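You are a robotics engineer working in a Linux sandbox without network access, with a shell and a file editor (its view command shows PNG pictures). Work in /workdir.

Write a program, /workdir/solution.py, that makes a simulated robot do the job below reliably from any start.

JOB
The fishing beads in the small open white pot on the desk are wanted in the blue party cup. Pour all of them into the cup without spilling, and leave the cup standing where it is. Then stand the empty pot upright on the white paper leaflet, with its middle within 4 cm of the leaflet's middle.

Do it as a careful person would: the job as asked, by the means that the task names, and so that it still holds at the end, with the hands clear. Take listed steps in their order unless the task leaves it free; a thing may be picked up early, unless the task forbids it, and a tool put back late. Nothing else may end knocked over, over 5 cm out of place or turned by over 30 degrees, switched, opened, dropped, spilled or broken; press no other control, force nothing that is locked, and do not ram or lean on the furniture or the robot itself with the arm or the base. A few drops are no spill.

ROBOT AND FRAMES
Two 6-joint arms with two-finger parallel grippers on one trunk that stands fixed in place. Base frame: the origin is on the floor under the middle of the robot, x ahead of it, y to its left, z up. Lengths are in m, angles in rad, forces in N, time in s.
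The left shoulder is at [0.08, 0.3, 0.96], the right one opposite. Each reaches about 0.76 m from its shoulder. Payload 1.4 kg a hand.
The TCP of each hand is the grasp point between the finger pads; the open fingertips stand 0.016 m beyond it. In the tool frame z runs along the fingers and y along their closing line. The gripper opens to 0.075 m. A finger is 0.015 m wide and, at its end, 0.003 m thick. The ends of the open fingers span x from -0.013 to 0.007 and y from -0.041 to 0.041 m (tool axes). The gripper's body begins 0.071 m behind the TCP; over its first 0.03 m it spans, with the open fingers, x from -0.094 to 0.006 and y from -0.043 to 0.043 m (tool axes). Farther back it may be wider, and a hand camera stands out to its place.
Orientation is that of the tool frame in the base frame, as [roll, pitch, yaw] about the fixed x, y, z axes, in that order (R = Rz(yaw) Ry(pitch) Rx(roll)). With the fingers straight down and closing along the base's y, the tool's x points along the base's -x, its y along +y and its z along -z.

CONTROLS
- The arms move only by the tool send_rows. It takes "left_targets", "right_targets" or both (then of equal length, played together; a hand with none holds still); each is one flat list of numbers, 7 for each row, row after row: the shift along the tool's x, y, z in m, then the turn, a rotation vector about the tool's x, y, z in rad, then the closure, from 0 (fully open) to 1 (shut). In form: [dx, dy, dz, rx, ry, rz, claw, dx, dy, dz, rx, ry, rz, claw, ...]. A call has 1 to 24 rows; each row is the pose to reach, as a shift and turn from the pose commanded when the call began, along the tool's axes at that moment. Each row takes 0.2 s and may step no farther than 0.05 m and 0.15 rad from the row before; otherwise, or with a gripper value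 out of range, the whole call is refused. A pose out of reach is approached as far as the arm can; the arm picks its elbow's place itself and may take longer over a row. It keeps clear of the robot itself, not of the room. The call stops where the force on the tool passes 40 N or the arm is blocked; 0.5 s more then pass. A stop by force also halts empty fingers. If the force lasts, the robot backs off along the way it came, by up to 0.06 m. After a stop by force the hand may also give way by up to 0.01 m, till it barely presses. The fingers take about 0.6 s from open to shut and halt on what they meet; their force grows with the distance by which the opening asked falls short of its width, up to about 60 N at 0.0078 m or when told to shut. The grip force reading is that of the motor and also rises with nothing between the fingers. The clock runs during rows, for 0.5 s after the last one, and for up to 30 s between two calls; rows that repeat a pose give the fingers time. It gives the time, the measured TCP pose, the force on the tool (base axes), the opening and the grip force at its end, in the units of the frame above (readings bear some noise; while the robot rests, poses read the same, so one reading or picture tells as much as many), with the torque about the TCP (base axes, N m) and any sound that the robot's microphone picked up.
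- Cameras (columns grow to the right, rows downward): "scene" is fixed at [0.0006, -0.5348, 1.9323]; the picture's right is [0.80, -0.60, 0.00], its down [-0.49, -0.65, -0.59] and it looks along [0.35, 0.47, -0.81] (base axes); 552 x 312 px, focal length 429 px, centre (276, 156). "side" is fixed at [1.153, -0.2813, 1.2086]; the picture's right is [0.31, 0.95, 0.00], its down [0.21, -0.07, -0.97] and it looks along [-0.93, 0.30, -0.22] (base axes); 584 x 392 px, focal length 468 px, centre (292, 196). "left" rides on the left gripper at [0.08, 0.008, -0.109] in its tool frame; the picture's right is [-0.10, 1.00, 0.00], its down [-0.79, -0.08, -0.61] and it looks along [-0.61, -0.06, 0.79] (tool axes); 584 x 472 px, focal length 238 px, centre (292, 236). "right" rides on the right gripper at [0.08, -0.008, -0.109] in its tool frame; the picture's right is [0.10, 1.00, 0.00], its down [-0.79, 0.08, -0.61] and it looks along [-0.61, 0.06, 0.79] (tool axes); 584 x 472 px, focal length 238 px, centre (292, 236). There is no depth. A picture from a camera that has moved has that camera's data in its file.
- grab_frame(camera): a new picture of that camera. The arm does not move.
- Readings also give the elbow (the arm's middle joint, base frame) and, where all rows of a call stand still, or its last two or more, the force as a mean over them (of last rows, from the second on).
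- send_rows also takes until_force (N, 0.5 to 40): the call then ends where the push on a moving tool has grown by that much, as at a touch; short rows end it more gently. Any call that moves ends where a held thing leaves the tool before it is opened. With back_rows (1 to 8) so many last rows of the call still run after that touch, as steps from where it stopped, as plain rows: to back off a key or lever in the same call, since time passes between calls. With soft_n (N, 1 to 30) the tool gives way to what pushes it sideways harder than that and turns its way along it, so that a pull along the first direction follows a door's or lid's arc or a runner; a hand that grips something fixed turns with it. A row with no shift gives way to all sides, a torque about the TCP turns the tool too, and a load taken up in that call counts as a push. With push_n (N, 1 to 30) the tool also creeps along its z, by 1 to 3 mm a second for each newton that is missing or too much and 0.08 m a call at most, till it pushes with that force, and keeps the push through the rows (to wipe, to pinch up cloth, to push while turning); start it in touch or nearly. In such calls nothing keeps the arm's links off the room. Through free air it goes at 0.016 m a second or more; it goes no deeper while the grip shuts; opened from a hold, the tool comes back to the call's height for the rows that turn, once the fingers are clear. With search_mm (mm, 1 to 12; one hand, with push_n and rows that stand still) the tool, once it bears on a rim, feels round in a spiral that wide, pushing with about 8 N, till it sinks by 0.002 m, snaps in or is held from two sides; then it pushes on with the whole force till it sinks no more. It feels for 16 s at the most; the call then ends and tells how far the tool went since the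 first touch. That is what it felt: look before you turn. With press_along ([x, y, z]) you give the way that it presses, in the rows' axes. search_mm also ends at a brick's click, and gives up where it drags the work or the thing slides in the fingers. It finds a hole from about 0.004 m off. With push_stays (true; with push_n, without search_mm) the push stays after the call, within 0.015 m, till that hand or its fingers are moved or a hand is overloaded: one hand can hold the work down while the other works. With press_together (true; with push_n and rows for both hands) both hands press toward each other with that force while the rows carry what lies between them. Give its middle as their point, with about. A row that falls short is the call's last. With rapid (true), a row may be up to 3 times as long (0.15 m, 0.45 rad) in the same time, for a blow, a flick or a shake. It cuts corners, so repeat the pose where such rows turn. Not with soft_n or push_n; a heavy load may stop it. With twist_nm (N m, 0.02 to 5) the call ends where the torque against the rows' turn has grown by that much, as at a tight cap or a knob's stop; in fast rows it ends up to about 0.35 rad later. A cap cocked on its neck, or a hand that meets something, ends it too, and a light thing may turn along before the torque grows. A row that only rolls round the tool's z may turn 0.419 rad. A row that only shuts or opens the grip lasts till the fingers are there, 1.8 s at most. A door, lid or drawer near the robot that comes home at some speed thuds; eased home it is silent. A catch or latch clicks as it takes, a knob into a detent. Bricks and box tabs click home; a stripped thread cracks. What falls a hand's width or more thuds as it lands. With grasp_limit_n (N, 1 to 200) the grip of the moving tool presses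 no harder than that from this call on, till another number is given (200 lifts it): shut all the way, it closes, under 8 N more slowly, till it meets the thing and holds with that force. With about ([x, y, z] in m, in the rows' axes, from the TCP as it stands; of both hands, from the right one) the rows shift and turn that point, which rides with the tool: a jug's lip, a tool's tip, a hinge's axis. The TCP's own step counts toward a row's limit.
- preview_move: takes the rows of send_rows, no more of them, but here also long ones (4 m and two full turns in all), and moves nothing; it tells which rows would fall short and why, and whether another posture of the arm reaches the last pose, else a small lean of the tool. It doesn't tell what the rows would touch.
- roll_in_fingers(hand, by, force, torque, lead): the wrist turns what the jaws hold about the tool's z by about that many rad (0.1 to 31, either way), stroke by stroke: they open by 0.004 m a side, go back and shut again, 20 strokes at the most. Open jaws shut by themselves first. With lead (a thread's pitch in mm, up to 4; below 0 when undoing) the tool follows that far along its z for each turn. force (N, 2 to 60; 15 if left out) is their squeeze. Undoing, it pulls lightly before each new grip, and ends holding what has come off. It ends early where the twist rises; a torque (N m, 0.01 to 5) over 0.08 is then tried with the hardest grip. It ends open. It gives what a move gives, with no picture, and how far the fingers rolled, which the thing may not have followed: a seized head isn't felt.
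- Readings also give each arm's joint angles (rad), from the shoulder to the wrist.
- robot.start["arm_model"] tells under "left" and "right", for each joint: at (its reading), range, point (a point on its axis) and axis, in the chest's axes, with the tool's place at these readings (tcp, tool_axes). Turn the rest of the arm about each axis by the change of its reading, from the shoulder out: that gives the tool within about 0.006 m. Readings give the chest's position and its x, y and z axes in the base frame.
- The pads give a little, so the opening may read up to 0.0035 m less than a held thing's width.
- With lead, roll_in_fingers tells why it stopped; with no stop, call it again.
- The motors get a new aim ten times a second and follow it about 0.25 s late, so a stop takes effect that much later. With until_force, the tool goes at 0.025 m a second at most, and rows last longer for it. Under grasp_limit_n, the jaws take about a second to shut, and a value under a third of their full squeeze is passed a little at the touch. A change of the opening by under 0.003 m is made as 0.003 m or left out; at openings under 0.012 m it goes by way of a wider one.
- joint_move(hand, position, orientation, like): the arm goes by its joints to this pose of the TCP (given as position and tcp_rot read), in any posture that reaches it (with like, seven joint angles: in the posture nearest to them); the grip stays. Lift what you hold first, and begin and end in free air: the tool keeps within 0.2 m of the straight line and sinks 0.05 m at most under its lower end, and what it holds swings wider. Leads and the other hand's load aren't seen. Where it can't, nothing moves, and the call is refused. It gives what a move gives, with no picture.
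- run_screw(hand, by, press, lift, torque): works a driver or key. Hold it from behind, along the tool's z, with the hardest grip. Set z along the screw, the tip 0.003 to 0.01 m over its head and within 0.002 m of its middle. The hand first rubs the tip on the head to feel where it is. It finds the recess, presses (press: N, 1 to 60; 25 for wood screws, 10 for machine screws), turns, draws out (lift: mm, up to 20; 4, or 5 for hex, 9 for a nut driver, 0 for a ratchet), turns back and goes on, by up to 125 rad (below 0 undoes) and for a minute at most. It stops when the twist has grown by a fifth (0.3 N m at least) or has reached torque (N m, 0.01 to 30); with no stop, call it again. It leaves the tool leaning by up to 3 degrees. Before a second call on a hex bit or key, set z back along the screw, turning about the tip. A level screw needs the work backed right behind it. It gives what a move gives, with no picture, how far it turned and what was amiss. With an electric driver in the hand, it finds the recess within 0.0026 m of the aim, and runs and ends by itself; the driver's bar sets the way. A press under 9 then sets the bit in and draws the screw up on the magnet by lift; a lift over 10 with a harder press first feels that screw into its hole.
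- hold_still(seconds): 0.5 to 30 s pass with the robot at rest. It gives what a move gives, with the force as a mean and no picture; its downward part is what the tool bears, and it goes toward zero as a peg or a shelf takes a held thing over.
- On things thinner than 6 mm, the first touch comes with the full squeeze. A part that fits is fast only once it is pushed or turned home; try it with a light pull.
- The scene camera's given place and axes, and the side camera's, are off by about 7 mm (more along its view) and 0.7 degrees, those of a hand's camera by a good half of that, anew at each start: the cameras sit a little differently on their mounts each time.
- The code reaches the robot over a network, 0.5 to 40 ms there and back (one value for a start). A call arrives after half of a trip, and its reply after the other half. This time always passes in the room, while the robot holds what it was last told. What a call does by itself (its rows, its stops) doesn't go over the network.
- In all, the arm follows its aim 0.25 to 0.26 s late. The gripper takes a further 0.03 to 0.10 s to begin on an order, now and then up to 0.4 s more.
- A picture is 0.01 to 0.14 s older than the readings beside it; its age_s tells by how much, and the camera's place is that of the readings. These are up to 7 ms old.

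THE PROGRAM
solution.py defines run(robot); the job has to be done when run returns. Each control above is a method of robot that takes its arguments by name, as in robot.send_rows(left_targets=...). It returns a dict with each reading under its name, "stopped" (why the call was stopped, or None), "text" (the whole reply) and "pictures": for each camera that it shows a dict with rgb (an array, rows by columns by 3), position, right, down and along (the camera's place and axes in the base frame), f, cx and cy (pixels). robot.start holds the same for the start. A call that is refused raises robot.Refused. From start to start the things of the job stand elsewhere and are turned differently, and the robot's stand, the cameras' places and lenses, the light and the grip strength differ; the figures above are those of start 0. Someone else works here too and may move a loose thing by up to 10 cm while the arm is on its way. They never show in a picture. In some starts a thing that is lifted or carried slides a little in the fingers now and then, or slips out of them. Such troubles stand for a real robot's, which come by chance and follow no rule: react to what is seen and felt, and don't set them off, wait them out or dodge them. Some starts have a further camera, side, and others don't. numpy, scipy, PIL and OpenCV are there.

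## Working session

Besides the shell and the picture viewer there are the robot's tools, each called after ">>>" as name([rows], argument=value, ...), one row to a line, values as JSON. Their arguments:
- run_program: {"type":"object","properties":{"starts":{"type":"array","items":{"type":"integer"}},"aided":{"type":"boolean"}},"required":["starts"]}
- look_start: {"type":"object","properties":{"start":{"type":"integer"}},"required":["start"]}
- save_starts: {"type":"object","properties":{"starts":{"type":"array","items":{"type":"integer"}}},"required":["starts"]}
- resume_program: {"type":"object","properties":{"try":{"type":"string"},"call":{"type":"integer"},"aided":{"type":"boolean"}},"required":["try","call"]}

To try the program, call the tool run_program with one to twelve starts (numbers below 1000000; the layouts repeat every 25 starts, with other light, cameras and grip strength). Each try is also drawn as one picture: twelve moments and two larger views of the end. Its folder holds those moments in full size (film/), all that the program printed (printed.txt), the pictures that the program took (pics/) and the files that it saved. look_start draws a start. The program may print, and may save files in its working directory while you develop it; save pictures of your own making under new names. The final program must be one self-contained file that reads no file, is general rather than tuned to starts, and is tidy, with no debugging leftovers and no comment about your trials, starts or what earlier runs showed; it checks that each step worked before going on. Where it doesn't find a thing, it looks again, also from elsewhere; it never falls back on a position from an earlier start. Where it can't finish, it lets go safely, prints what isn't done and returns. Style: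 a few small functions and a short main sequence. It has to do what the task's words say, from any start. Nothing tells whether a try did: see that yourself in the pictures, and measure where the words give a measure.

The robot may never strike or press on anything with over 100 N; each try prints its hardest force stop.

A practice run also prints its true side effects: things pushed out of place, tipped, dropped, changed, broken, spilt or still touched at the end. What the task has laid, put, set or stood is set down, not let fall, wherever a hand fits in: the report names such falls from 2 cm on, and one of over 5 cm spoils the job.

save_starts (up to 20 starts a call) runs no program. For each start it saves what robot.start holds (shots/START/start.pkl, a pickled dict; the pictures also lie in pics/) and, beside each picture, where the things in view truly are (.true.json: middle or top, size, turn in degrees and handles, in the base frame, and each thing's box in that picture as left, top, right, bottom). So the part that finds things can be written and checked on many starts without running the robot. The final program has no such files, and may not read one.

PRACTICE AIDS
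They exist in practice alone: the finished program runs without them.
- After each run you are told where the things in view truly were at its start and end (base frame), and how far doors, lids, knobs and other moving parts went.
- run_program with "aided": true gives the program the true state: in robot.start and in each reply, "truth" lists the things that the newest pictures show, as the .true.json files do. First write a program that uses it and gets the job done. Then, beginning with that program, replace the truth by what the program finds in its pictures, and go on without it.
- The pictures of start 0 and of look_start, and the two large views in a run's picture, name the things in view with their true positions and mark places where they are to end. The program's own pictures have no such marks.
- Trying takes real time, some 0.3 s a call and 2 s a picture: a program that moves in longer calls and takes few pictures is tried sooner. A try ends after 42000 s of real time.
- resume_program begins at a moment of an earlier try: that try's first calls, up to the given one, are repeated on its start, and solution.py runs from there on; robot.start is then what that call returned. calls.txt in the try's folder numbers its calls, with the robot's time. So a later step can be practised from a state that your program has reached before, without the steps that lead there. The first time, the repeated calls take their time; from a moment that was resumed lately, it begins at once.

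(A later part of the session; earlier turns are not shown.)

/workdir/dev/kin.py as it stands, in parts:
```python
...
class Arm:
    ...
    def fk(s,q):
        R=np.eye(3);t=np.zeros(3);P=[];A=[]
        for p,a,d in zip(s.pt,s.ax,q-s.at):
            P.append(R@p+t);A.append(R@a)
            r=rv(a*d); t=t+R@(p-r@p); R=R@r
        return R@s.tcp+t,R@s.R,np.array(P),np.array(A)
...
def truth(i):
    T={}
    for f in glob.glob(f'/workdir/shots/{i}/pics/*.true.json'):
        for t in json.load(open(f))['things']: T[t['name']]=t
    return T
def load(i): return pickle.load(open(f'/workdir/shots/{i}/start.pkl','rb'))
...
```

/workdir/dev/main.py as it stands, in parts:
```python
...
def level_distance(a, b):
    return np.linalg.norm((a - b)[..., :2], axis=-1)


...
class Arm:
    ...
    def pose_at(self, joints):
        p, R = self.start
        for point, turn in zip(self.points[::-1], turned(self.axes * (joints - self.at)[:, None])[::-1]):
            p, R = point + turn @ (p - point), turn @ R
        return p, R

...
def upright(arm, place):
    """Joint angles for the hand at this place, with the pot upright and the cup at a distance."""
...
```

View /workdir/dev/m0.png

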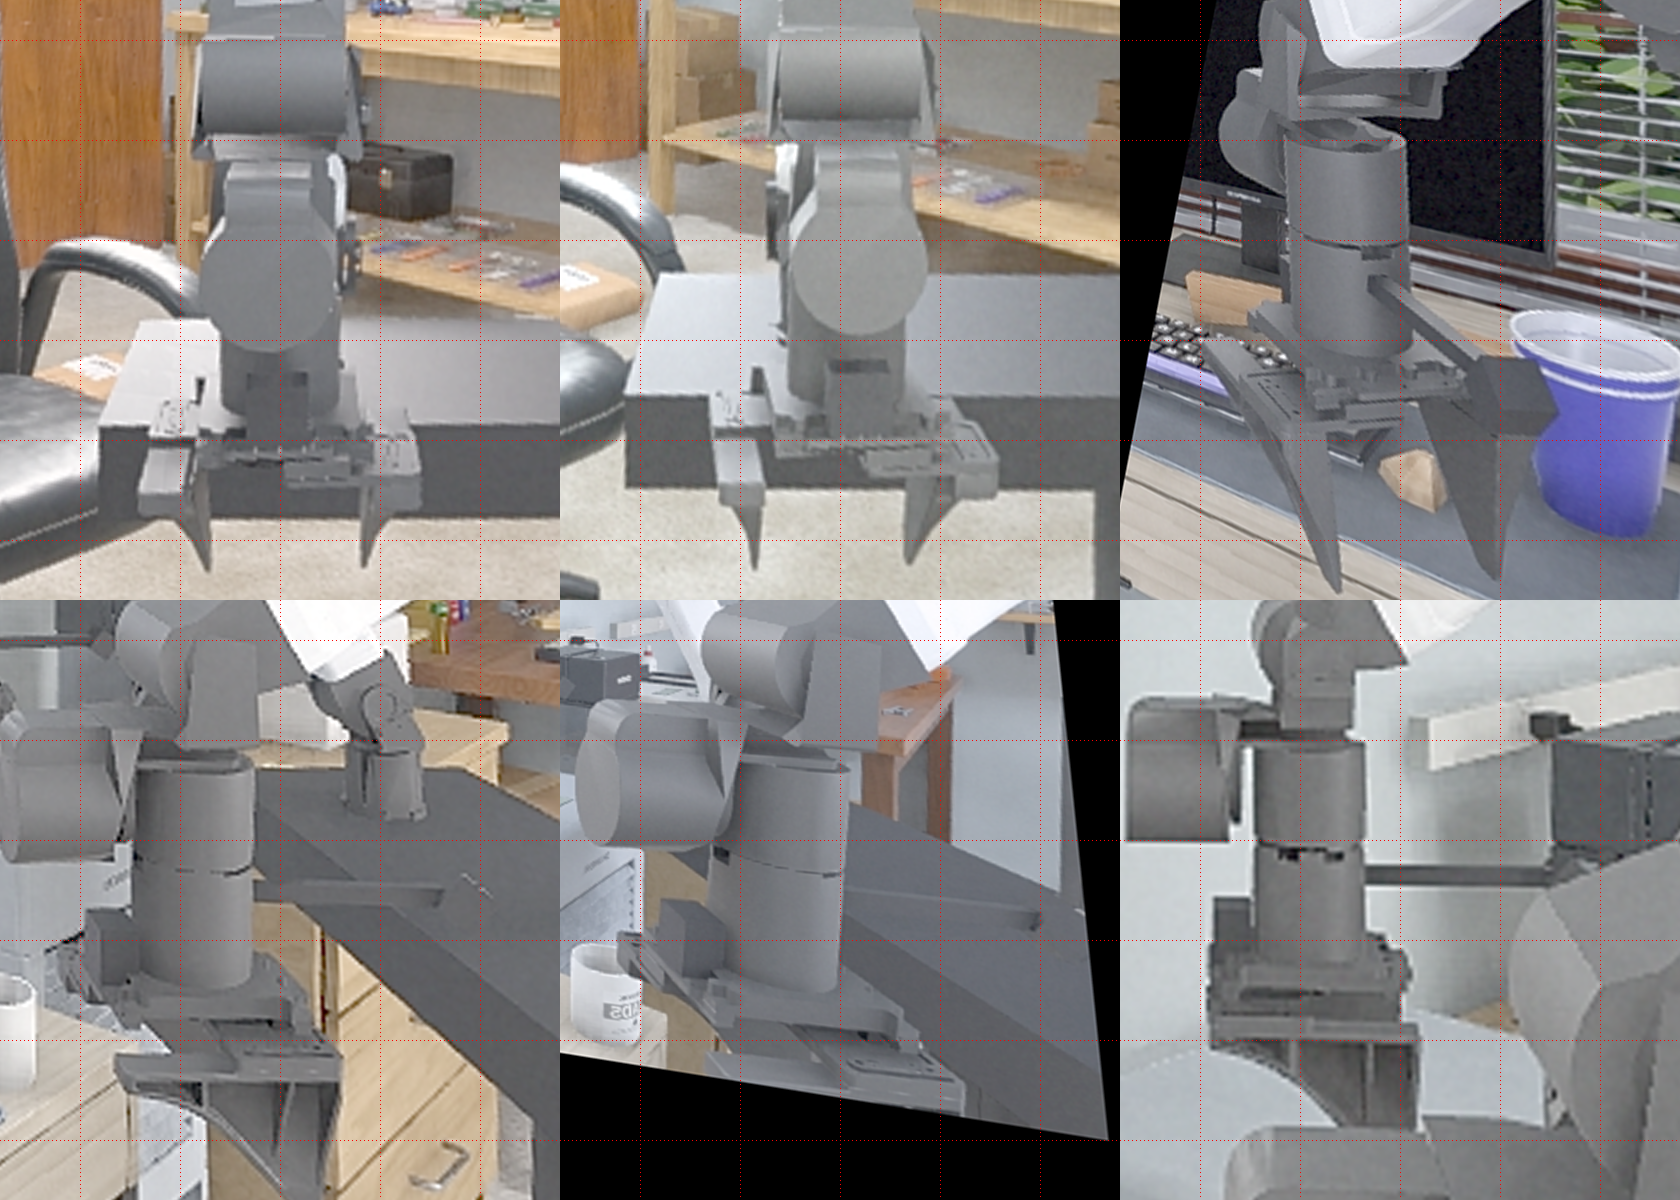

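```bash
cd /workdir/runs; grep -B3 -A3 leant 008_start114/log.txt | cut -c1-170; echo; for d in 009*; do echo $d $(grep 'fit pot \[-\?[0-9] \|fit pot \[-\?[0-9][0-9] ' $d/log.txt | sed 's/.*\[\(.*\)\].*/\1/' | awk '{printf "%s ",$3}'); done; cat 009_start108/calls.txt | head -30 | cut -c1-150; python3 - <<'E'
import sys;sys.path.insert(0,'/workdir/dev')
import kin,numpy as np
np.set_printoptions(precision=3,suppress=True)
st=kin.load(0);A=kin.Arm(st,'left');p,R,P,X=A.fk(A.at)
print((P-p)@R);print(X@R)
E
```

```text
    true pot[455 -50 790]0 cup[629 -21 822]0 leaflet[541 81 761]0
    pic6 fit pot [453 -64 826] q0.74 err[-2 -14 6]
  send2 t19 at[458 -69 818] e[5 -5 19] r[-1 -2 0] tau2 q[48 117 94 94 87 166] F[-1 0 2] o75  
  send1 t20 at[452 -66 800] e[-1 -1 0] r[0 0 0] tau0 q[48 119 97 92 87 166] F[0 -1 2] o75  the left forearm leant on something, up to 5 N
    true pot[455 -50 790]0 cup[629 -21 822]0 leaflet[541 81 761]0
    pic7 fit pot [451 -64 825] q0.81 err[-4 -14 5]
  send1 t22 at[451 -65 797] e[-1 0 -3] r[0 1 0] tau1 q[48 120 97 92 87 166] F[2 0 2] o56  

009_start100 29 24 24 24 24 24 25 24
009_start101 29 28 28 28 28 28 28 28
009_start102 28 28 28 28 28 28 29 27 27
009_start103 27 27 27 27 27 26 26 26 27 27
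009_start104 30 29 30 30 30 30 30 29 30
009_start105 29 29 29 29 29 29 28 29
009_start106 28 28 26 26 26 26 26 26
009_start107 30 29 24 24 25 25 25 3
009_start108 22 33 33 32 32 32 32 31 21
009_start109 29 30 29 29 30 29 28 30
1 4.9 s send_rows
2 7.8 s send_rows
3 7.8 s grab_frame
4 8.7 s grab_frame
5 10.6 s send_rows
6 11.7 s send_rows
7 11.7 s grab_frame
8 13.3 s send_rows
9 13.3 s grab_frame
10 14.6 s send_rows
11 14.6 s grab_frame
12 17.2 s send_rows
13 17.9 s send_rows
14 18.6 s send_rows
15 18.6 s grab_frame
16 19.7 s send_rows
17 19.7 s grab_frame
18 22.1 s send_rows
19 23.1 s send_rows
20 23.1 s grab_frame
21 26.1 s send_rows
22 27.2 s send_rows
23 28.9 s send_rows
24 30.5 s send_rows
25 31.4 s send_rows
26 31.4 s grab_frame
27 32.2 s grab_frame
28 34.5 s send_rows
29 35.4 s send_rows
30 35.4 s grab_frame
[[ 0.335 -0.003 -0.027]
 [ 0.315 -0.003 -0.069]
 [ 0.2   -0.    -0.306]
 [-0.044  0.001 -0.24 ]
 [-0.084  0.    -0.166]
 [-0.044  0.    -0.131]]
[[-0.013 -0.008  1.   ]
 [ 0.006  1.     0.008]
 [ 0.006  1.     0.008]
 [ 0.006  1.     0.008]
 [-1.     0.006 -0.   ]
 [ 0.     0.    -1.   ]]
```

```bash
cd /workdir; cat dev/main.py; echo ------; cat dev/shim.py; ls dev runs
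```

```text
"""Pour the beads from the white pot into the blue cup, then stand the pot on the leaflet.

The left hand holds the pot from the side with its fingers slanting down, so that its camera
looks into the pot and past it. Things are found by matching their outlines to the picture.
Poses are those of the hand frame: the tool frame, turned so that z is the held pot's axis.
"""
from collections import namedtuple
from contextlib import suppress

import cv2
import numpy as np
from scipy.optimize import least_squares, minimize
from scipy.spatial.transform import Rotation

DEG = np.pi / 180
UP = np.array([0.0, 0.0, 1.0])
DESK_Z, CRUISE_Z = 0.76, 0.97
POT_R, POT_H, CUP_R, CUP_H = 0.028, 0.06, 0.0505, 0.118
GRIP_DEPTH, GRIP_FORCE = 0.026, 20
HAND = Rotation.from_euler("xy", [180, -40], degrees=True).as_matrix()
HAND_CORNERS = np.array([[-0.03, 0.067], [-0.03, -0.067], [-0.12, 0.05], [-0.12, -0.05]])
POSTURES = {0: (0.3, 1.0, 1.2, 0.9, 0.9, 1.6), 45: (0.4, 1.0, 0.6, 0.8, 1.4, 1.75),
            90: (0.4, 1.05, 0.9, 0.1, 1.25, 0.95), 130: (0.4, 0.95, 1.5, -1.1, 1.15, 0.8)}
LOOKOUTS = [(0.48, 0.10), (0.48, 0.25), (0.48, 0.35), (0.42, -0.02), (0.38, 0.18), (0.56, 0.18)]
RNG = np.random.default_rng(0)


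class Trouble(Exception):
    """A step did not work."""


def turned(rotvec):
    return Rotation.from_rotvec(rotvec).as_matrix()


def level_distance(a, b):
    return np.linalg.norm((a - b)[..., :2], axis=-1)


# ---- Finding things. An outline is a list of (line, how much lighter and bluer its inside is).

def ring(radius, height=0.0, angles=np.linspace(0, 2 * np.pi, 41)):
    return np.stack(np.broadcast_arrays(radius * np.cos(angles), radius * np.sin(angles), height), -1)


def pot_outline(eye, blur):
    """Both flanks of the thin bright rim."""
    flank = blur * np.linalg.norm(eye, axis=1, keepdims=True)
    return [(ring(POT_R - 0.0008 + flank), (50, 0)), (ring(POT_R - 0.0008 - flank), (-50, 0))]


def cup_outline(eye, blur):
    """The white rim, its inner edge on the near side, and the tapering blue wall."""
    height = np.interp(np.arange(21), [0, 7, 13, 20], [-0.025, -0.116, -0.116, -0.025])
    side = np.interp(np.arange(21), [7, 13], [-1, 1])
    facing = np.arctan2(eye[:, 1:2], eye[:, :1])
    width = np.arccos(np.clip((0.048 + 0.133 * eye[:, 2:]) / np.hypot(eye[:, :1], eye[:, 1:2]), 0, 1))
    return [(ring(CUP_R, -0.002), (30, 0)),
            (ring(CUP_R - 0.0044, 0, facing + np.linspace(-2, 2, 21)), (-30, 0)),
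            (ring(0.048 + 0.133 * height, height, facing + width * side), (0, 16))]


def leaflet_outline(eye, blur):
    """The sheet's border and its dark emblem."""
    border = np.c_[np.interp(np.arange(65) / 16, range(5), [1, 1, -1, -1, 1]) * 0.0575,
                   np.interp(np.arange(65) / 16, range(5), [-1, 1, 1, -1, -1]) * 0.1, np.zeros(65)]
    return [(border, (30, 30)), (ring(1) * [0.0095, 0.012, 0] + [0.004, 0.0575, 0], (-16, 0))]


Thing = namedtuple("Thing", "name outline height blurs yaw_spread least_match")
POT = Thing("pot", pot_outline, POT_H, (2, 1.2), 0, 0.38)
CUP = Thing("cup", cup_outline, CUP_H, (4, 1.5), 0, 0.36)
LEAFLET = Thing("leaflet", leaflet_outline, 0, (4, 1.5), 3, 0.5)


def project(pic, points):
    local = (points - pic["position"]) @ np.c_[pic["right"], pic["down"], pic["along"]]
    return local[..., :2] / np.maximum(local[..., 2:], 0.01) * pic["f"] + [pic["cx"], pic["cy"]]


def edge_map(pic, blur):
    """Gradients of lightness and of blueness, without those of the held pot."""
    log = cv2.GaussianBlur(np.log(pic["rgb"].astype(np.float32) + 15), (0, 0), blur)
    channels = log.min(2), log[..., 2] - log[..., :2].mean(2)
    edges = blur * np.dstack([slope for channel in channels for slope in np.gradient(channel)])
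    edges[pic["held"]] = 0
    return edges


def match(pic, edges, blur, thing, poses):
    """For each pose (place, lean, yaw), the share of the outline that lies on fitting edges."""
    R = turned(poses[:, 3:] * [1, 1, 0]) @ turned(poses[:, 3:] * UP)
    eye = np.einsum("nij,ni->nj", R, pic["position"] - poses[:, :3])
    hits, shown = [], []
    for line, (lighter, bluer) in thing.outline(eye, blur / pic["f"]):
        pixels = project(pic, line @ R.transpose(0, 2, 1) + poses[:, None, :3]).astype(np.float32)
        middle, course = (pixels[:, 1:] + pixels[:, :-1]) / 2, np.diff(pixels, axis=1)
        slope = cv2.remap(edges, middle, None, cv2.INTER_LINEAR)
        slope = lighter * slope[..., :2] + bluer * slope[..., 2:]
        strength, length = np.linalg.norm(slope, axis=2), np.linalg.norm(course, axis=2)
        inward = (slope[..., 1] * course[..., 1] - slope[..., 0] * course[..., 0]) / (strength * length + 1e-6)
        hits.append(np.maximum(inward, 0) ** 6 * strength / (strength + 1))
        shown.append((strength > 0) & (length > 0.01))
    return np.hstack(hits).mean(1) / np.hstack(shown).mean(1).clip(0.75)


def fit(pic, thing, guess, spread):
    """The middle of the thing's top, sought within about spread of guess; None if not seen."""
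    def score(poses):
        return match(pic, edges, blur, thing, poses) - 0.004 * (((poses - centre) / (scale + 1e-9)) ** 2).sum(1)

    centre, scale = np.r_[guess, 0, 0, 0], np.array([spread, spread, 0.02, 0.05, 0.05, thing.yaw_spread])
    step = np.minimum(scale, [0.004, 0.004, 0.004, 0.03, 0.03, 0.05])
    poses = centre + scale * RNG.normal(size=(int(min(30000, 400000 * spread)), 6))
    for blur in thing.blurs:
        edges = edge_map(pic, blur)
        poses = poses[np.argsort(-score(poses))[:200]]
        scores = score(poses)
        for size in np.geomspace(0.5, 0.1, 30) * blur:
            trials = poses + size * step * RNG.normal(size=poses.shape)
            gain = score(trials) - scores
            poses[gain > 0], scores = trials[gain > 0], scores + gain.clip(0)
    start = poses[scores.argmax()]
    best = minimize(lambda x: -score((start + step * x)[None])[0], np.zeros(6), method="Nelder-Mead",
                    options=dict(initial_simplex=np.eye(7, 6) / 2, xatol=0.03))
    return (start + step * best.x)[:3] if -best.fun > thing.least_match else None


def disc(pic, centre, radius):
    """The pixels covered by a level disc."""
    mask = np.zeros(pic["rgb"].shape[:2], np.uint8)
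    return cv2.fillConvexPoly(mask, project(pic, centre + ring(radius)).round().astype(np.int32), 1) > 0


def has_beads(pic):
    """Whether anything brown shows inside the held pot."""
    inside = cv2.erode(pic["held"].astype(np.uint8), np.ones((23, 23), np.uint8)) > 0
    red, green, blue = np.log(cv2.blur(pic["rgb"].astype(np.float32), (3, 3))[inside] + 10).T
    brown = red - (green + blue) / 2
    return (brown > np.percentile(brown, 10) + 0.3).sum() > 6


# ---- Moving the arm.

class Arm:
    """The left arm, with what is known of the pot in its hand and of the cup."""

    def __init__(self, robot):
        self.robot, self.reading, self.closure = robot, robot.start, 0.0
        self.rim = self.taken_from = self.cup = None
        model, chest = robot.start["arm_model"]["left"], np.array(robot.start["chest position"])
        self.used = np.linalg.norm(model["axis"], axis=1) > 0.5
        self.at, self.range, self.axes, points = (
            np.array(model[key])[self.used] for key in ("at", "range", "axis", "point"))
        self.points = points + chest
        self.start = model["tcp"] + chest, Rotation.from_matrix(np.transpose(model["tool_axes"]) @ HAND).as_matrix()

    def pose(self):
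        tool = Rotation.from_euler("xyz", self.reading["left_tcp_rot"]).as_matrix()
        return np.array(self.reading["left_position"]), tool @ HAND

    def joints(self):
        return np.array(self.reading["left_joint angles"])[self.used]

    def pose_at(self, joints):
        p, R = self.start
        for point, turn in zip(self.points[::-1], turned(self.axes * (joints - self.at)[:, None])[::-1]):
            p, R = point + turn @ (p - point), turn @ R
        return p, R

    def solve(self, miss, tilt):
        """The joint angles that make miss(p, R) least, near the posture that suits the pot's tilt."""
        def cost(q):
            cramped = np.maximum(0, 0.35 - np.minimum(q - low, high - q))
            return np.r_[miss(*self.pose_at(q)), 0.01 * cramped, 0.002 * (q - near), 0.0015 * (q[4] - 1.3)]

        near = np.array([np.interp(tilt, list(POSTURES), angles) for angles in zip(*POSTURES.values())])
        low, high = self.range.T + [[0.07], [-0.07]]
        low[2] = 0.3
        return least_squares(cost, near, bounds=(low, high), xtol=1e-4).x

    def send(self, poses):
        """Rows count from the measured pose, so each call also makes up for the joints' lag."""
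        p0, R0 = self.pose()
        rows = [np.r_[HAND @ R0.T @ (p - p0), HAND @ Rotation.from_matrix(R0.T @ R).as_rotvec(), self.closure]
                for p, R in poses]
        self.reading = self.robot.send_rows(left_targets=np.ravel(rows).tolist(), grasp_limit_n=GRIP_FORCE)
        if self.reading["stopped"]:
            raise Trouble(self.reading["stopped"])

    def move(self, goal, within=0.03, pace=0.08):
        """Go to these joint angles, at pace rad a row, until the hand is within reach of its aim."""
        for _ in range(4):
            rows = np.clip(np.ceil(np.linalg.norm(goal - self.joints()) / pace), 1, 24)
            self.send([self.pose_at(q) for q in np.linspace(self.joints(), goal, int(rows) + 1)[1:]])
            if np.linalg.norm(self.pose()[0] - self.pose_at(goal)[0]) < within:
                return

    def shift(self, by):
        p, R = self.pose()
        self.send([(p + part * by, R) for part in np.linspace(0, 1, 3 + int(np.linalg.norm(by) / 0.015))[1:]])

    def grip(self, closure):
        self.closure = closure
        self.send([self.pose()])


def upright(arm, place):
    """Joint angles for the hand at this place, with the pot upright and the cup at a distance."""
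    def miss(p, R):
        corners = p + HAND_CORNERS @ R.T[:2]
        crowding = [] if arm.cup is None else np.maximum(0, CUP_R + 0.035 - level_distance(corners, arm.cup))
        return np.r_[p - place, 0.3 * (R[:, 2] - UP), 0.2 * np.array(crowding)]

    return arm.solve(miss, 0)


def tilted(arm, tilt, extra_gap=0.0):
    """Joint angles for the pot tilted by so many degrees, with its lip over the cup's middle."""
    def miss(p, R):
        axis = R[:, 2]
        outward = axis * [1, 1, 0] / (np.hypot(*axis[:2]) + 1e-6)
        error = p + R @ arm.rim + behind * outward - arm.cup - above * UP
        low_side = np.arctan2(-R[2, 1], -R[2, 0])
        return np.r_[error * [pull, pull, 1], 0.3 * (np.arccos(axis[2]) - angle),
                     0.006 * np.sin(angle) * (low_side + 55 * DEG)]

    angle = tilt * DEG
    gap = np.interp(tilt, [0, 45, 60, 75, 90], [0.13, 0.11, 0.067, 0.042, 0.03])
    above = gap + extra_gap + POT_R * np.sin(angle)
    behind = np.interp(tilt, [0, 40, 100, 130], [0, 0.013, 0.013, 0.004]) + POT_R * np.cos(angle)
    pull = np.interp(tilt, [0, 45, 65], [0.03, 0.06, 1])
    joints = arm.solve(miss, tilt)
    if tilt > 75 and not extra_gap and np.linalg.norm(miss(*arm.pose_at(joints))[:3]) > 0.012:
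        raise Trouble("the cup is out of reach")
    return joints


def travel(arm, place, within=0.03):
    """Take the upright hand to a place; unless it is already over it, by way of the cruising height."""
    here = arm.pose()[0]
    if level_distance(here, place) > 0.03:
        for stop in (here, place):
            if stop[2] < CRUISE_Z - 0.02:
                arm.move(upright(arm, np.r_[stop[:2], CRUISE_Z]))
    arm.move(upright(arm, place), within)


# ---- Looking.

def look(arm):
    """Take a picture. If the pot is held, measure where its rim is in the hand and mark it."""
    pic = dict(arm.robot.grab_frame(camera="left")["pictures"]["left"])
    pic["held"] = np.zeros(pic["rgb"].shape[:2], bool)
    if arm.rim is not None:
        p, R = arm.pose()
        from_hand = dict(pic, position=(pic["position"] - p) @ R, **{k: pic[k] @ R for k in ("right", "down", "along")})
        rim = fit(from_hand, POT, arm.rim, 0.01)
        if rim is None:
            raise Trouble("the pot no longer sits in the hand")
        arm.rim, pic["held"] = rim, disc(from_hand, rim, POT_R + 0.003)
    return pic


def search(arm, thing, lookouts):
    """Look from one place after another until the thing is seen."""
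    for x, y in lookouts:
        if np.linalg.norm(arm.pose()[0] - [x, y, CRUISE_Z]) > 0.03:
            travel(arm, np.array([x, y, CRUISE_Z]))
        below = arm.pose()[0] + 0.1 * arm.pose()[1][:, 0]
        found = fit(look(arm), thing, np.r_[below[:2], DESK_Z + thing.height], 0.12)
        if found is not None:
            return found
    raise Trouble(f"the {thing.name} is not to be seen")


# ---- The steps.

def close_in(arm, pot):
    """Lower the open fingers round the pot, looking anew after every move."""
    stages = [(0.1, 0.025), (0.04, 0.006), (0.005, 0.006), (-GRIP_DEPTH, 0.005)]
    for _ in range(14):
        height, tolerance = stages[0]
        travel(arm, pot + height * UP, tolerance)
        seen = fit(look(arm), POT, pot, 0.015)
        if seen is None or level_distance(seen, pot) > 0.035:
            raise Trouble("the pot is not where it was")
        pot = seen
        if np.linalg.norm(pot + height * UP - arm.pose()[0]) < tolerance:
            stages.pop(0)
        if not stages:
            return pot
    raise Trouble("the fingers can't be brought round the pot")


def check_grip(arm):
    pic = look(arm)
    if arm.rim[2] < GRIP_DEPTH / 2:
        raise Trouble("the pot has slid in the fingers")
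    return pic


def pick_up(arm):
    arm.cup = search(arm, CUP, LOOKOUTS)
    arm.taken_from = close_in(arm, search(arm, POT, LOOKOUTS))
    arm.rim = GRIP_DEPTH * UP
    arm.grip(1.0)
    for height in (arm.taken_from[2] + 0.01, CRUISE_Z):
        if not holding(arm):
            raise Trouble("the pot is not between the fingers")
        travel(arm, np.r_[arm.taken_from[:2], height], 0.015)
        check_grip(arm)


def holding(arm):
    return arm.closure > 0 and arm.reading["left_opening"] > POT_R * 1.5


def aim_at_cup(arm):
    """Bring the pot down to the cup, short of the tilt at which the beads run."""
    for tilt in (45, 58, 68, 76):
        for _ in range(3):
            arm.move(tilted(arm, tilt), 0.008, 0.06)
            was, seen = arm.cup, fit(check_grip(arm), CUP, arm.cup, 0.05)
            if seen is None:
                raise Trouble("the cup is not where it was")
            arm.cup = seen
            if level_distance(seen, was) < 0.015:
                break


def pour(arm):
    try:
        arm.move(tilted(arm, 25))
        aim_at_cup(arm)
        for tilt in range(80, 129, 4):
            arm.move(tilted(arm, tilt), 0.007, 0.03)
        for _ in range(4):
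            if not has_beads(look(arm)):
                return
            for tilt in (120, 135):
                arm.move(tilted(arm, tilt), 0.007)
        raise Trouble("beads are left in the pot")
    finally:
        for tilt in (115, 95, 75, 50, 25):
            if arm.pose()[1][2, 2] < np.cos(tilt * DEG):
                arm.move(tilted(arm, tilt, 0.025))


def set_down(arm, rim_place):
    """Lower the pot until the desk stops it, ease off, let go and draw the hand back."""
    place = rim_place - arm.pose_at(upright(arm, rim_place))[1] @ arm.rim
    for height in (0.05, 0.025):
        travel(arm, place + height * UP, 0.01)
    heights = [arm.pose()[0][2]]
    while len(heights) < 15:
        arm.shift(-0.005 * UP)
        heights.append(arm.pose()[0][2])
        if len(heights) > 3 and heights[-4] - heights[-1] < 0.003 and heights[-1] < place[2] + 0.018:
            break
    arm.shift((0.005 * (len(heights) - 1) - (heights[0] - heights[-1])) * UP)
    release(arm)


def release(arm):
    arm.rim = None
    arm.grip(0.0)
    arm.shift(0.05 * UP - 0.04 * arm.pose()[1][:, 0])


def stand_on_leaflet(arm):
    leaflet = search(arm, LEAFLET, LOOKOUTS[1:] + LOOKOUTS[:1])
    lookout = arm.pose()[0]
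    set_down(arm, np.r_[leaflet[:2], arm.taken_from[2]])
    leaflet = search(arm, LEAFLET, [lookout[:2]] + LOOKOUTS)
    pot = fit(look(arm), POT, leaflet + POT_H * UP, 0.03)
    if pot is None or level_distance(pot, leaflet) > 0.03:
        raise Trouble("the pot does not stand in the middle of the leaflet")


def let_go(arm):
    """Put a held pot back where it was taken from, and raise the open hand."""
    if holding(arm):
        set_down(arm, arm.taken_from)
    elif arm.closure:
        release(arm)
    travel(arm, np.r_[arm.pose()[0][:2], CRUISE_Z])


def run(robot):
    arm = Arm(robot)
    steps = [(pour, "pour the beads into the cup"), (stand_on_leaflet, "stand the pot on the leaflet")]
    for _ in range(6):
        try:
            let_go(arm)
            pick_up(arm)
            while steps:
                steps[0][0](arm)
                steps.pop(0)
            print("Done.")
            return
        except (Trouble, robot.Refused) as why:
            print("Starting over:", why)
    with suppress(Trouble, robot.Refused):
        let_go(arm)
    print("Not done:", "; ".join(words for _, words in steps))
------


# ======== dev shim
import time as _t
_L=[];_S={'truth':{},'n':0}
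_I=lambda v,k=1000:'['+' '.join('%d'%round(x*k) for x in np.ravel(v))+']'
_min,_fit,_send,_run,_look,_tilted=minimize,fit,Arm.send,run,look,tilted
def minimize(*a,**k):
    r=_min(*a,**k);_S['q']=-r.fun;return r
def fit(pic,thing,guess,spread):
    r=_fit(pic,thing,guess,spread)
    n={'pot':'bead pot','cup':'blue party cup','leaflet':'reel leaflet'}[thing.name];t=_S['truth'].get(n)
    e='' if r is None or t is None or guess[2]<.3 else 'err'+_I(r-t['centre']-thing.height/2*UP)
    _L.append(f"    pic{_S['n']} fit {thing.name} {None if r is None else _I(r)} q{_S['q']:.2f} {e}")
    return r
def tilted(arm,tilt,extra_gap=0.):
    _L.append(f'  tilt {tilt}');return _tilted(arm,tilt,extra_gap)
def _snd(s,poses):
    try:_send(s,poses)
    finally:
        r=s.reading;p,R=s.pose();_S['truth'].update({t['name']:t for t in r.get('truth') or []})
        _L.append(f"  send{len(poses)} t{r['clock']:.0f} at{_I(p)} e{_I(p-poses[-1][0])} r{_I(Rotation.from_matrix(R@poses[-1][1].T).as_rotvec(),57.3)} tau{np.degrees(np.arccos(R[2,2])):.0f} q{_I(s.joints(),100)} F{_I(r['left_contact_force'],1)} o{r['left_opening']*1000:.0f} {r['stopped'] or ''} "+' '.join(l for l in r['text'].split('\n') if l and not l.startswith(('left','right','chest','clock','truth')))[:300])
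Arm.send=_snd
class _Robot:
    def __init__(s,r): s.r=r
    def __getattr__(s,k): return getattr(s.r,k)
    def grab_frame(s,camera):
        r=s.r.grab_frame(camera=camera);_S['n']+=1
        T=_S['truth'];T.update({t['name']:t for t in r.get('truth') or []})
        if T:_L.append('    true '+' '.join(n.split()[-1]+_I(T[n]['centre'])+str(T[n].get('tilt')) for n in('bead pot','blue party cup','reel leaflet') if n in T))
        return r
def _trace(f):
    def g(*a,**k):
        _L.append('## '+f.__name__)
        try: return f(*a,**k)
        except Trouble as e: _L.append(f'!! {f.__name__}: {e}');raise
    return g
pick_up,close_in,pour,set_down,stand_on_leaflet,let_go=map(_trace,(pick_up,close_in,pour,set_down,stand_on_leaflet,let_go))
def run(robot):
    try:
        _run(_Robot(robot))
        r=robot.grab_frame(camera='scene')
    finally: open('log.txt','w').write('\n'.join(_L)+'\n')
dev:
data.py
e1.py
e10.py
e2.py
e3.py
e4.py
e5.py
e6.py
e7.py
e8.py
e9.py
f45.txt
f5.py
f50.txt
f6.py
feas.py
feas2.py
feas3.py
feas4.py
head.py
kin.py
m0.png
m1.png
main.py
mont.py
shim.py
showlog.py
t1.py
tab.py
vis.py
x2.py
x3.py

runs:
003_start3
004_start18
005_start14
006_start14
006_start22
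006_start3
007_start1
007_start10
007_start11
007_start15
007_start21
007_start5
007_start6
007_start9
008_start100
008_start114
009_start100
009_start101
009_start102
009_start103
009_start104
009_start105
009_start106
009_start107
009_start108
009_start109
```

```bash
cd /workdir; cat dev/kin.py; echo -----; cat dev/f6.py; echo ----; cat dev/e10.py; echo ----; cat dev/mont.py; cat dev/data.py
```

```text
import pickle,numpy as np,json,glob
from scipy.spatial.transform import Rotation as Rot
def rv(v): return Rot.from_rotvec(v).as_matrix()
class Arm:
    def __init__(s,start,side):
        m=start['arm_model'][side]
        s.idx=[i for i,a in enumerate(m['axis']) if np.linalg.norm(a)>.5]
        s.at=np.array(m['at'])[s.idx]; s.rng=np.array(m['range'])[s.idx]
        s.pt=np.array(m['point'])[s.idx]+start['chest position']
        s.ax=np.array(m['axis'])[s.idx]; s.ax/=np.linalg.norm(s.ax,axis=1)[:,None]
        s.tcp=np.array(m['tcp'])+start['chest position']; s.R=np.array(m['tool_axes']).T
    def fk(s,q):
        R=np.eye(3);t=np.zeros(3);P=[];A=[]
        for p,a,d in zip(s.pt,s.ax,q-s.at):
            P.append(R@p+t);A.append(R@a)
            r=rv(a*d); t=t+R@(p-r@p); R=R@r
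        return R@s.tcp+t,R@s.R,np.array(P),np.array(A)
    def ik(s,p,R,q):
        q=q.copy()
        for i in range(60):
            pp,RR,P,A=s.fk(q)
            e=np.r_[p-pp,.2*Rot.from_matrix(R@RR.T).as_rotvec()]
            if np.linalg.norm(e)<2e-4:break
            J=np.c_[np.cross(A,pp-P),.2*A].T
            d=J.T@np.linalg.solve(J@J.T+1e-4*np.eye(6),e)
            q=np.clip(q+d*min(1,.4/np.abs(d).max()),s.rng[:,0],s.rng[:,1])
        return q,np.linalg.norm(e)
def truth(i):
    T={}
    for f in glob.glob(f'/workdir/shots/{i}/pics/*.true.json'):
        for t in json.load(open(f))['things']: T[t['name']]=t
    return T
def load(i): return pickle.load(open(f'/workdir/shots/{i}/start.pkl','rb'))
def grasp_R(psi,th):
    u=np.array([np.cos(psi),np.sin(psi),0]);a=np.array([0,0,1.])
    z=np.cos(th)*u-np.sin(th)*a;x=np.sin(th)*u+np.cos(th)*a
    return np.c_[x,np.cross(z,x),z]
def proj(pic,X):
    d=np.asarray(X,float)-pic['position']
    z=d@pic['along']
    return np.stack([pic['cx']+pic['f']*(d@pic['right'])/z,pic['cy']+pic['f']*(d@pic['down'])/z],-1)
def circ(c,r,n=72):
    t=np.linspace(0,2*np.pi,n,endpoint=False)
    return np.asarray(c)+r*np.c_[np.cos(t),np.sin(t),0*t]
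def draw(im,pts,col=(255,0,0),s=1):
    import cv2
    for p in pts:
        if np.all(np.abs(p)<5000): cv2.circle(im,tuple(int(round(v)) for v in (p+.5)*s-.5),1,col,-1)
-----
import kin,numpy as np,main as M
np.set_printoptions(precision=2,suppress=True,linewidth=170)
class R: pass
r=R();r.start=kin.load(0);A=M.Arm(r);A.rim=np.array([0,0,.026])
D=np.pi/180
tool=np.array([[x,y,z] for x in(-.094,.006) for y in(-.043,.043) for z in(-.071,-.101)]+[[.008,s*.057,-.059] for s in(-1,1)]+[[x,s*.031,.016] for s in(-1,1) for x in(-.013,.007)]+[[.08+a,.008+b,-.109+c] for a in(-.02,.02) for b in(-.025,.025) for c in(-.02,.015)])
tool=np.r_[tool,(tool[8:10]+tool[[10,12]])/2]
hand=tool@M.HAND
pot=np.concatenate([M.ring(.028,h) for h in(.026,.01,-.005,-.02,-.034)])
def clear(P,cup):
    d=np.linalg.norm((P-cup)[:,:2],axis=1)-.0505;z=P[:,2]-cup[2]
    return np.where(z>0,np.hypot(np.where(d>0,d,np.minimum(d+.004,0)),z),np.abs(d)).min()
for x in(.46,.52,.6,.68,.72,.76):
  for y in(.12,.04,-.08,-.16):
    A.cup=np.array([x,y,.881]);rows=[];qs=[]
    for t in [25,45,58,68,76]+list(range(80,129,4))+[135]:
        q=M.tilted(A,t);p,Rr=A.pose_at(q);qs.append(q)
        dn=-Rr[2]*[1,1,0];dn/=np.linalg.norm(dn);lip=p+Rr@(A.rim+.028*dn)
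        rows.append([t,np.degrees(np.arccos(Rr[2,2]))-t,np.linalg.norm((lip-A.cup)[:2])*1000,(lip[2]-.881)*1000,np.degrees(np.arctan2(dn[1],dn[0])),clear(p+hand@Rr.T,A.cup)*1000,clear(p+pot@Rr.T,A.cup)*1000,(p+hand@Rr.T)[:,0].max()*1000,np.degrees(np.arctan2(Rr[1,2],Rr[0,2]))])
    a=np.array(rows);qs=np.array(qs)
    print(x,y,'r%.2f'%np.hypot(x-.06,y-.3),'tilterr %.1f'%np.abs(a[:,1]).max(),'lip',a[[0,1,2,4,8,13,17],2].round(),'delta',a[[1,4,8,13,17],4].round(),'clear %d %d'%(a[:,5].min(),a[:,6].min()),'xmax %d'%a[:,7].max(),'az',a[[1,4,8,13,17],8].round(),'dq %.2f %.2f'%(np.abs(np.diff(qs[:5],axis=0)).max(),np.abs(np.diff(qs[4:-1],axis=0)).max()))
A.cup=np.array([.62,-.02,.881])
for t in [25,45,58,68,76]+list(range(80,129,8))+[135]:
    p,Rr=A.pose_at(M.tilted(A,t));P=p+hand@Rr.T
    c=[clear(x[None],A.cup) for x in P]
    print(t,'hand %d'%(min(c)*1000),tool[np.argmin(c)]*1000,'pot %d'%(clear(p+pot@Rr.T,A.cup)*1000),'lowest z %.3f'%P[:,2].min())
----
import data,glob,time,sys,pickle,numpy as np,main as M,vis,kin
from multiprocessing import Pool
assert np.allclose(M.HAND,vis.GRIP),(M.HAND,vis.GRIP)
last=[0]
_min=M.minimize
def mini(*a,**k):
    r=_min(*a,**k);last[0]=-r.fun;return r
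M.minimize=mini
class R: pass
def one(d):
    out=[]
    for e in data.run(d):
        if e['cam']!='left':continue
        t=e['tag'];held=t in('grip','lift0','lift','back','over','mid','low','down') or t.startswith('tau')
        arm=R();arm.robot=R();arm.robot.grab_frame=lambda camera:{'pictures':{'left':e['pic']}};arm.pose=lambda:(e['pose'][0],e['pose'][1]@M.HAND)
        arm.rim=np.array([0,0,.026]) if held else None
        try: pic=M.look(arm)
        except M.Trouble: out.append((t,'held',d,None,last[0]));continue
        if held:
            out.append((t,'held',d,arm.rim*0,last[0]))
            out.append((t,'beads',d,np.zeros(3),float(M.has_beads(pic))))
        below=arm.pose()[0]+.1*arm.pose()[1][:,0]
        for th,n,tags,loc,sp in((M.POT,'bead pot',('lookA','lookB','end'),('h0.15','h0.075','h0.035','h-0.002'),.015),(M.CUP,'blue party cup',('lookA','lookB'),('tau45','tau62','tau74'),.05),(M.LEAFLET,'reel leaflet',('lookA','lookB','over','end'),(),0)):
            c=np.array(e['truth'][n]['centre'])+[0,0,th.height/2]
            for rep in range(2):
                if t in tags: f=M.fit(pic,th,np.r_[below[:2],.76+th.height],.12)
                elif t in loc: f=M.fit(pic,th,c+M.RNG.normal(size=3)*.008,sp)
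                else: continue
                out.append((t,th.name,d,None if f is None else (f-c)*1000,last[0]))
    return out
t0=time.time()
r=sum(Pool(2).map(one,sorted(glob.glob('/workdir/runs/00[67]*'))),[])
keys=sorted(set((b,a) for a,b,*_ in r))
for n,t in keys:
    v=[x for x in r if x[0]==t and x[1]==n];ok=[x for x in v if x[3] is not None]
    print(n,t,len(ok),'/',len(v),'q %.2f-%.2f'%(min([x[4] for x in ok] or [0]),max([x[4] for x in ok] or [0])),'maxerr',np.abs([x[3] for x in ok]).max(0).round() if ok else '', 'miss',[(x[2][-2:],round(x[4],2)) for x in v if x[3] is None])
print(time.time()-t0)
----
import sys
from PIL import Image
def mont(files,out,cols=3,scale=1.0):
    ims=[Image.open(f).convert('RGB') if isinstance(f,str) else Image.fromarray(f) for f in files]
    if scale!=1: ims=[i.resize((int(i.width*scale),int(i.height*scale)),Image.LANCZOS) for i in ims]
    w=max(i.width for i in ims);h=max(i.height for i in ims)
    W=Image.new('RGB',(w*min(cols,len(ims)),h*((len(ims)+cols-1)//cols)))
    for k,i in enumerate(ims): W.paste(i,(w*(k%cols),h*(k//cols)))
    W.save(out)
if __name__=='__main__':
    mont(sys.argv[3:],'/workdir/dev/m0.png',int(sys.argv[1]),float(sys.argv[2]))
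import pickle,glob,os,json,numpy as np
from PIL import Image
def run(d):
    d=d if d.startswith('/') else '/workdir/runs/'+d
    log=pickle.load(open(d+'/log.pkl','rb'))
    files=[f for f in sorted(glob.glob(d+'/pics/*.png')) if not os.path.basename(f).startswith('000_')]
    assert len(files)==len(log),(d,len(files),len(log))
    for e,f in zip(log,files):
        e['pic']['rgb']=np.array(Image.open(f).convert('RGB'));e['file']=f;e['run']=os.path.basename(d)
    return log
if __name__=='__main__':
    import sys
    from mont import mont
    log=[e for d in sys.argv[1].split(',') for e in run(d)]
    mont([e['pic']['rgb'] for e in log if e['tag'] in sys.argv[4:] or len(sys.argv)==4],'/workdir/dev/m0.png',int(sys.argv[2]),float(sys.argv[3]))
```

```bash
cd /workdir/dev; cat > f7.py <<'E'
import kin,numpy as np,main as M,sys
np.set_printoptions(precision=2,suppress=True,linewidth=170)
class R: pass
FOOT=np.array([[x,s*.067] for x in(-.03,-.05,-.07,-.09,-.11) for s in(-1,1)]+[[-.15+.033*np.cos(a),.07+.03*np.sin(a)] for a in np.linspace(0,6.28,12)]+[[-.15+.033*np.cos(a),.095] for a in (0,1.57,3.14)])
def test(i):
    r=R();r.start=kin.load(i);A=M.Arm(r);T=kin.truth(i)
    A.cup=np.array(T['blue party cup']['centre'])+[0,0,.059]
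    s=f'{i:2d} '
    for n,z in(('bead pot',.795),('reel leaflet',.795)):
        pl=np.r_[T[n]['centre'][:2],z]
        q=M.upright(A,pl);p,Rr=A.pose_at(q)
        c=M.level_distance(p+FOOT@Rr.T[:2],A.cup)-M.CUP_R
        rad=np.degrees(np.arctan2(pl[1]-.3,pl[0]-.06));az=np.degrees(np.arctan2(Rr[1,0],Rr[0,0]))
        s+=f' | {pl[:2]} dcup {M.level_distance(pl,A.cup)*1000:3.0f} e{np.linalg.norm(p-pl)*1000:.0f} t{np.degrees(np.arccos(Rr[2,2])):.1f} clear {c.min()*1000:3.0f} az{az:4.0f} ({az-rad:4.0f}) q{q}'
    print(s)
for i in range(25):test(i)
E
python3 f7.py
```

```text
 0  | [0.44 0.02] dcup 147 e0 t0.0 clear  28 az-104 ( -68) q[0.33 0.92 1.54 0.61 0.88 1.68] | [0.54 0.15] dcup 152 e0 t0.0 clear 126 az -90 ( -73) q[0.02 1.09 1.19 0.84 0.87 1.6 ]
 1  | [ 0.46 -0.06] dcup 182 e0 t0.0 clear  37 az-113 ( -71) q[0.47 1.23 0.9  0.95 0.88 1.67] | [0.58 0.05] dcup 129 e0 t0.0 clear  84 az -93 ( -67) q[0.21 1.36 0.64 1.01 0.88 1.77]
 2  | [ 0.41 -0.02] dcup 207 e0 t0.0 clear  27 az-119 ( -77) q[0.44 1.04 1.29 0.87 0.87 1.48] | [0.51 0.12] dcup 164 e0 t0.0 clear  96 az -98 ( -76) q[0.09 1.06 1.26 0.87 0.87 1.51]
 3  | [0.38 0.  ] dcup 146 e0 t0.0 clear  33 az-114 ( -72) q[0.41 0.88 1.62 0.65 0.87 1.56] | [0.51 0.12] dcup 171 e0 t0.0 clear 150 az -98 ( -76) q[0.09 1.06 1.26 0.87 0.87 1.51]
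 4  | [ 0.44 -0.06] dcup 176 e0 t0.0 clear  16 az-114 ( -71) q[0.48 1.14 1.09 0.87 0.87 1.65] | [0.54 0.08] dcup 144 e0 t0.0 clear  96 az -95 ( -71) q[0.16 1.17 1.03 0.89 0.87 1.65]
 5  | [ 0.5  -0.03] dcup 150 e0 t0.0 clear  40 az-107 ( -70) q[0.38 1.26 0.84 0.97 0.88 1.68] | [0.61 0.08] dcup 161 e0 t0.0 clear 149 az -84 ( -62) q[0.15 1.38 0.6  0.95 0.9  1.89]
 6  | [0.45 0.01] dcup 220 e0 t0.0 clear  58 az-113 ( -76) q[0.35 1.06 1.25 0.86 0.87 1.52] | [0.58 0.12] dcup 136 e0 t0.0 clear  84 az -90 ( -70) q[0.08 1.26 0.85 0.97 0.88 1.68]
 7  | [ 0.42 -0.03] dcup 194 e0 t0.0 clear  36 az-117 ( -75) q[0.45 1.07 1.24 0.86 0.87 1.54] | [0.54 0.08] dcup 138 e0 t0.0 clear  91 az -95 ( -71) q[0.16 1.17 1.03 0.89 0.87 1.65]
 8  | [0.47 0.02] dcup 146 e0 t0.0 clear  -3 az-114 ( -79) q[0.32 1.17 1.04 1.02 0.88 1.44] | [0.54 0.15] dcup 134 e0 t0.0 clear  94 az -90 ( -73) q[0.02 1.09 1.19 0.84 0.87 1.6 ]
 9  | [ 0.43 -0.05] dcup 171 e0 t0.0 clear   9 az-115 ( -72) q[0.47 1.1  1.17 0.84 0.87 1.63] | [0.54 0.08] dcup 126 e0 t0.0 clear  83 az -95 ( -71) q[0.16 1.17 1.03 0.89 0.87 1.65]
10  | [ 0.4  -0.01] dcup 130 e1 t0.0 clear  20 az-103 ( -61) q[0.44 0.82 1.75 0.41 0.89 1.84] | [0.51 0.12] dcup 159 e0 t0.0 clear 135 az -98 ( -76) q[0.09 1.06 1.26 0.87 0.87 1.51]
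11  | [ 0.4 -0. ] dcup 205 e0 t0.0 clear  71 az-122 ( -80) q[0.42 1.01 1.36 0.89 0.88 1.39] | [0.54 0.08] dcup 152 e0 t0.0 clear 117 az -95 ( -71) q[0.16 1.17 1.03 0.89 0.87 1.65]
12  | [ 0.49 -0.  ] dcup 193 e0 t0.0 clear  55 az-106 ( -71) q[0.34 1.16 1.04 0.88 0.87 1.65] | [0.58 0.12] dcup 157 e0 t0.0 clear  99 az -90 ( -70) q[0.08 1.26 0.85 0.97 0.88 1.68]
13  | [0.38 0.01] dcup 202 e0 t0.0 clear  24 az-125 ( -82) q[0.41 0.98 1.42 0.9  0.89 1.32] | [0.51 0.12] dcup 137 e0 t0.0 clear  83 az -98 ( -76) q[0.09 1.06 1.26 0.87 0.87 1.51]
14  | [ 0.46 -0.05] dcup 176 e0 t0.0 clear   9 az-113 ( -71) q[0.46 1.17 1.03 0.89 0.87 1.65] | [0.54 0.08] dcup 135 e0 t0.0 clear  76 az -95 ( -71) q[0.16 1.17 1.03 0.89 0.87 1.65]
15  | [ 0.41 -0.02] dcup 217 e0 t0.0 clear  44 az-119 ( -76) q[0.44 1.05 1.27 0.87 0.87 1.49] | [0.54 0.08] dcup 135 e0 t0.0 clear  76 az -95 ( -71) q[0.16 1.17 1.03 0.89 0.87 1.65]
16  | [ 0.4 -0. ] dcup 241 e0 t0.0 clear  75 az-121 ( -79) q[0.42 1.02 1.34 0.89 0.88 1.41] | [0.54 0.08] dcup 150 e0 t0.0 clear  88 az -95 ( -71) q[0.16 1.17 1.03 0.89 0.87 1.65]
17  | [ 0.47 -0.  ] dcup 137 e0 t0.0 clear  27 az-102 ( -66) q[0.36 1.04 1.3  0.69 0.88 1.76] | [0.58 0.12] dcup 154 e0 t0.0 clear 133 az -90 ( -70) q[0.08 1.26 0.85 0.96 0.88 1.68]
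18  | [0.45 0.02] dcup 136 e1 t0.0 clear  22 az -99 ( -64) q[0.33 0.92 1.55 0.54 0.88 1.79] | [0.54 0.15] dcup 153 e0 t0.0 clear 126 az -90 ( -73) q[0.02 1.09 1.19 0.84 0.87 1.6 ]
19  | [ 0.45 -0.03] dcup 141 e1 t0.0 clear  21 az-107 ( -66) q[0.44 1.02 1.33 0.67 0.88 1.75] | [0.54 0.08] dcup 135 e0 t0.0 clear 103 az -95 ( -71) q[0.16 1.17 1.03 0.89 0.87 1.65]
20  | [ 0.45 -0.06] dcup 169 e0 t0.0 clear  -2 az-113 ( -71) q[0.47 1.17 1.02 0.9  0.87 1.65] | [0.54 0.08] dcup 128 e0 t0.0 clear  75 az -95 ( -71) q[0.16 1.17 1.03 0.89 0.87 1.65]
21  | [ 0.42 -0.01] dcup 127 e1 t0.0 clear  17 az -99 ( -59) q[0.41 0.84 1.71 0.39 0.9  1.89] | [0.51 0.12] dcup 149 e0 t0.0 clear 115 az -98 ( -76) q[0.09 1.06 1.26 0.87 0.87 1.51]
22  | [ 0.43 -0.04] dcup 239 e0 t0.0 clear  80 az-116 ( -73) q[0.46 1.08 1.21 0.85 0.87 1.58] | [0.58 0.05] dcup 136 e0 t0.0 clear  80 az -93 ( -67) q[0.21 1.36 0.64 1.01 0.88 1.78]
23  | [ 0.43 -0.03] dcup 165 e0 t0.0 clear  45 az-116 ( -74) q[0.43 1.07 1.23 0.86 0.87 1.55] | [0.54 0.08] dcup 157 e0 t0.0 clear 124 az -95 ( -71) q[0.16 1.17 1.03 0.89 0.87 1.65]
24  | [0.39 0.01] dcup 180 e0 t0.0 clear  25 az-123 ( -82) q[0.39 0.99 1.4  0.9  0.89 1.34] | [0.51 0.12] dcup 138 e0 t0.0 clear  92 az -98 ( -76) q[0.09 1.06 1.26 0.87 0.87 1.51]
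```

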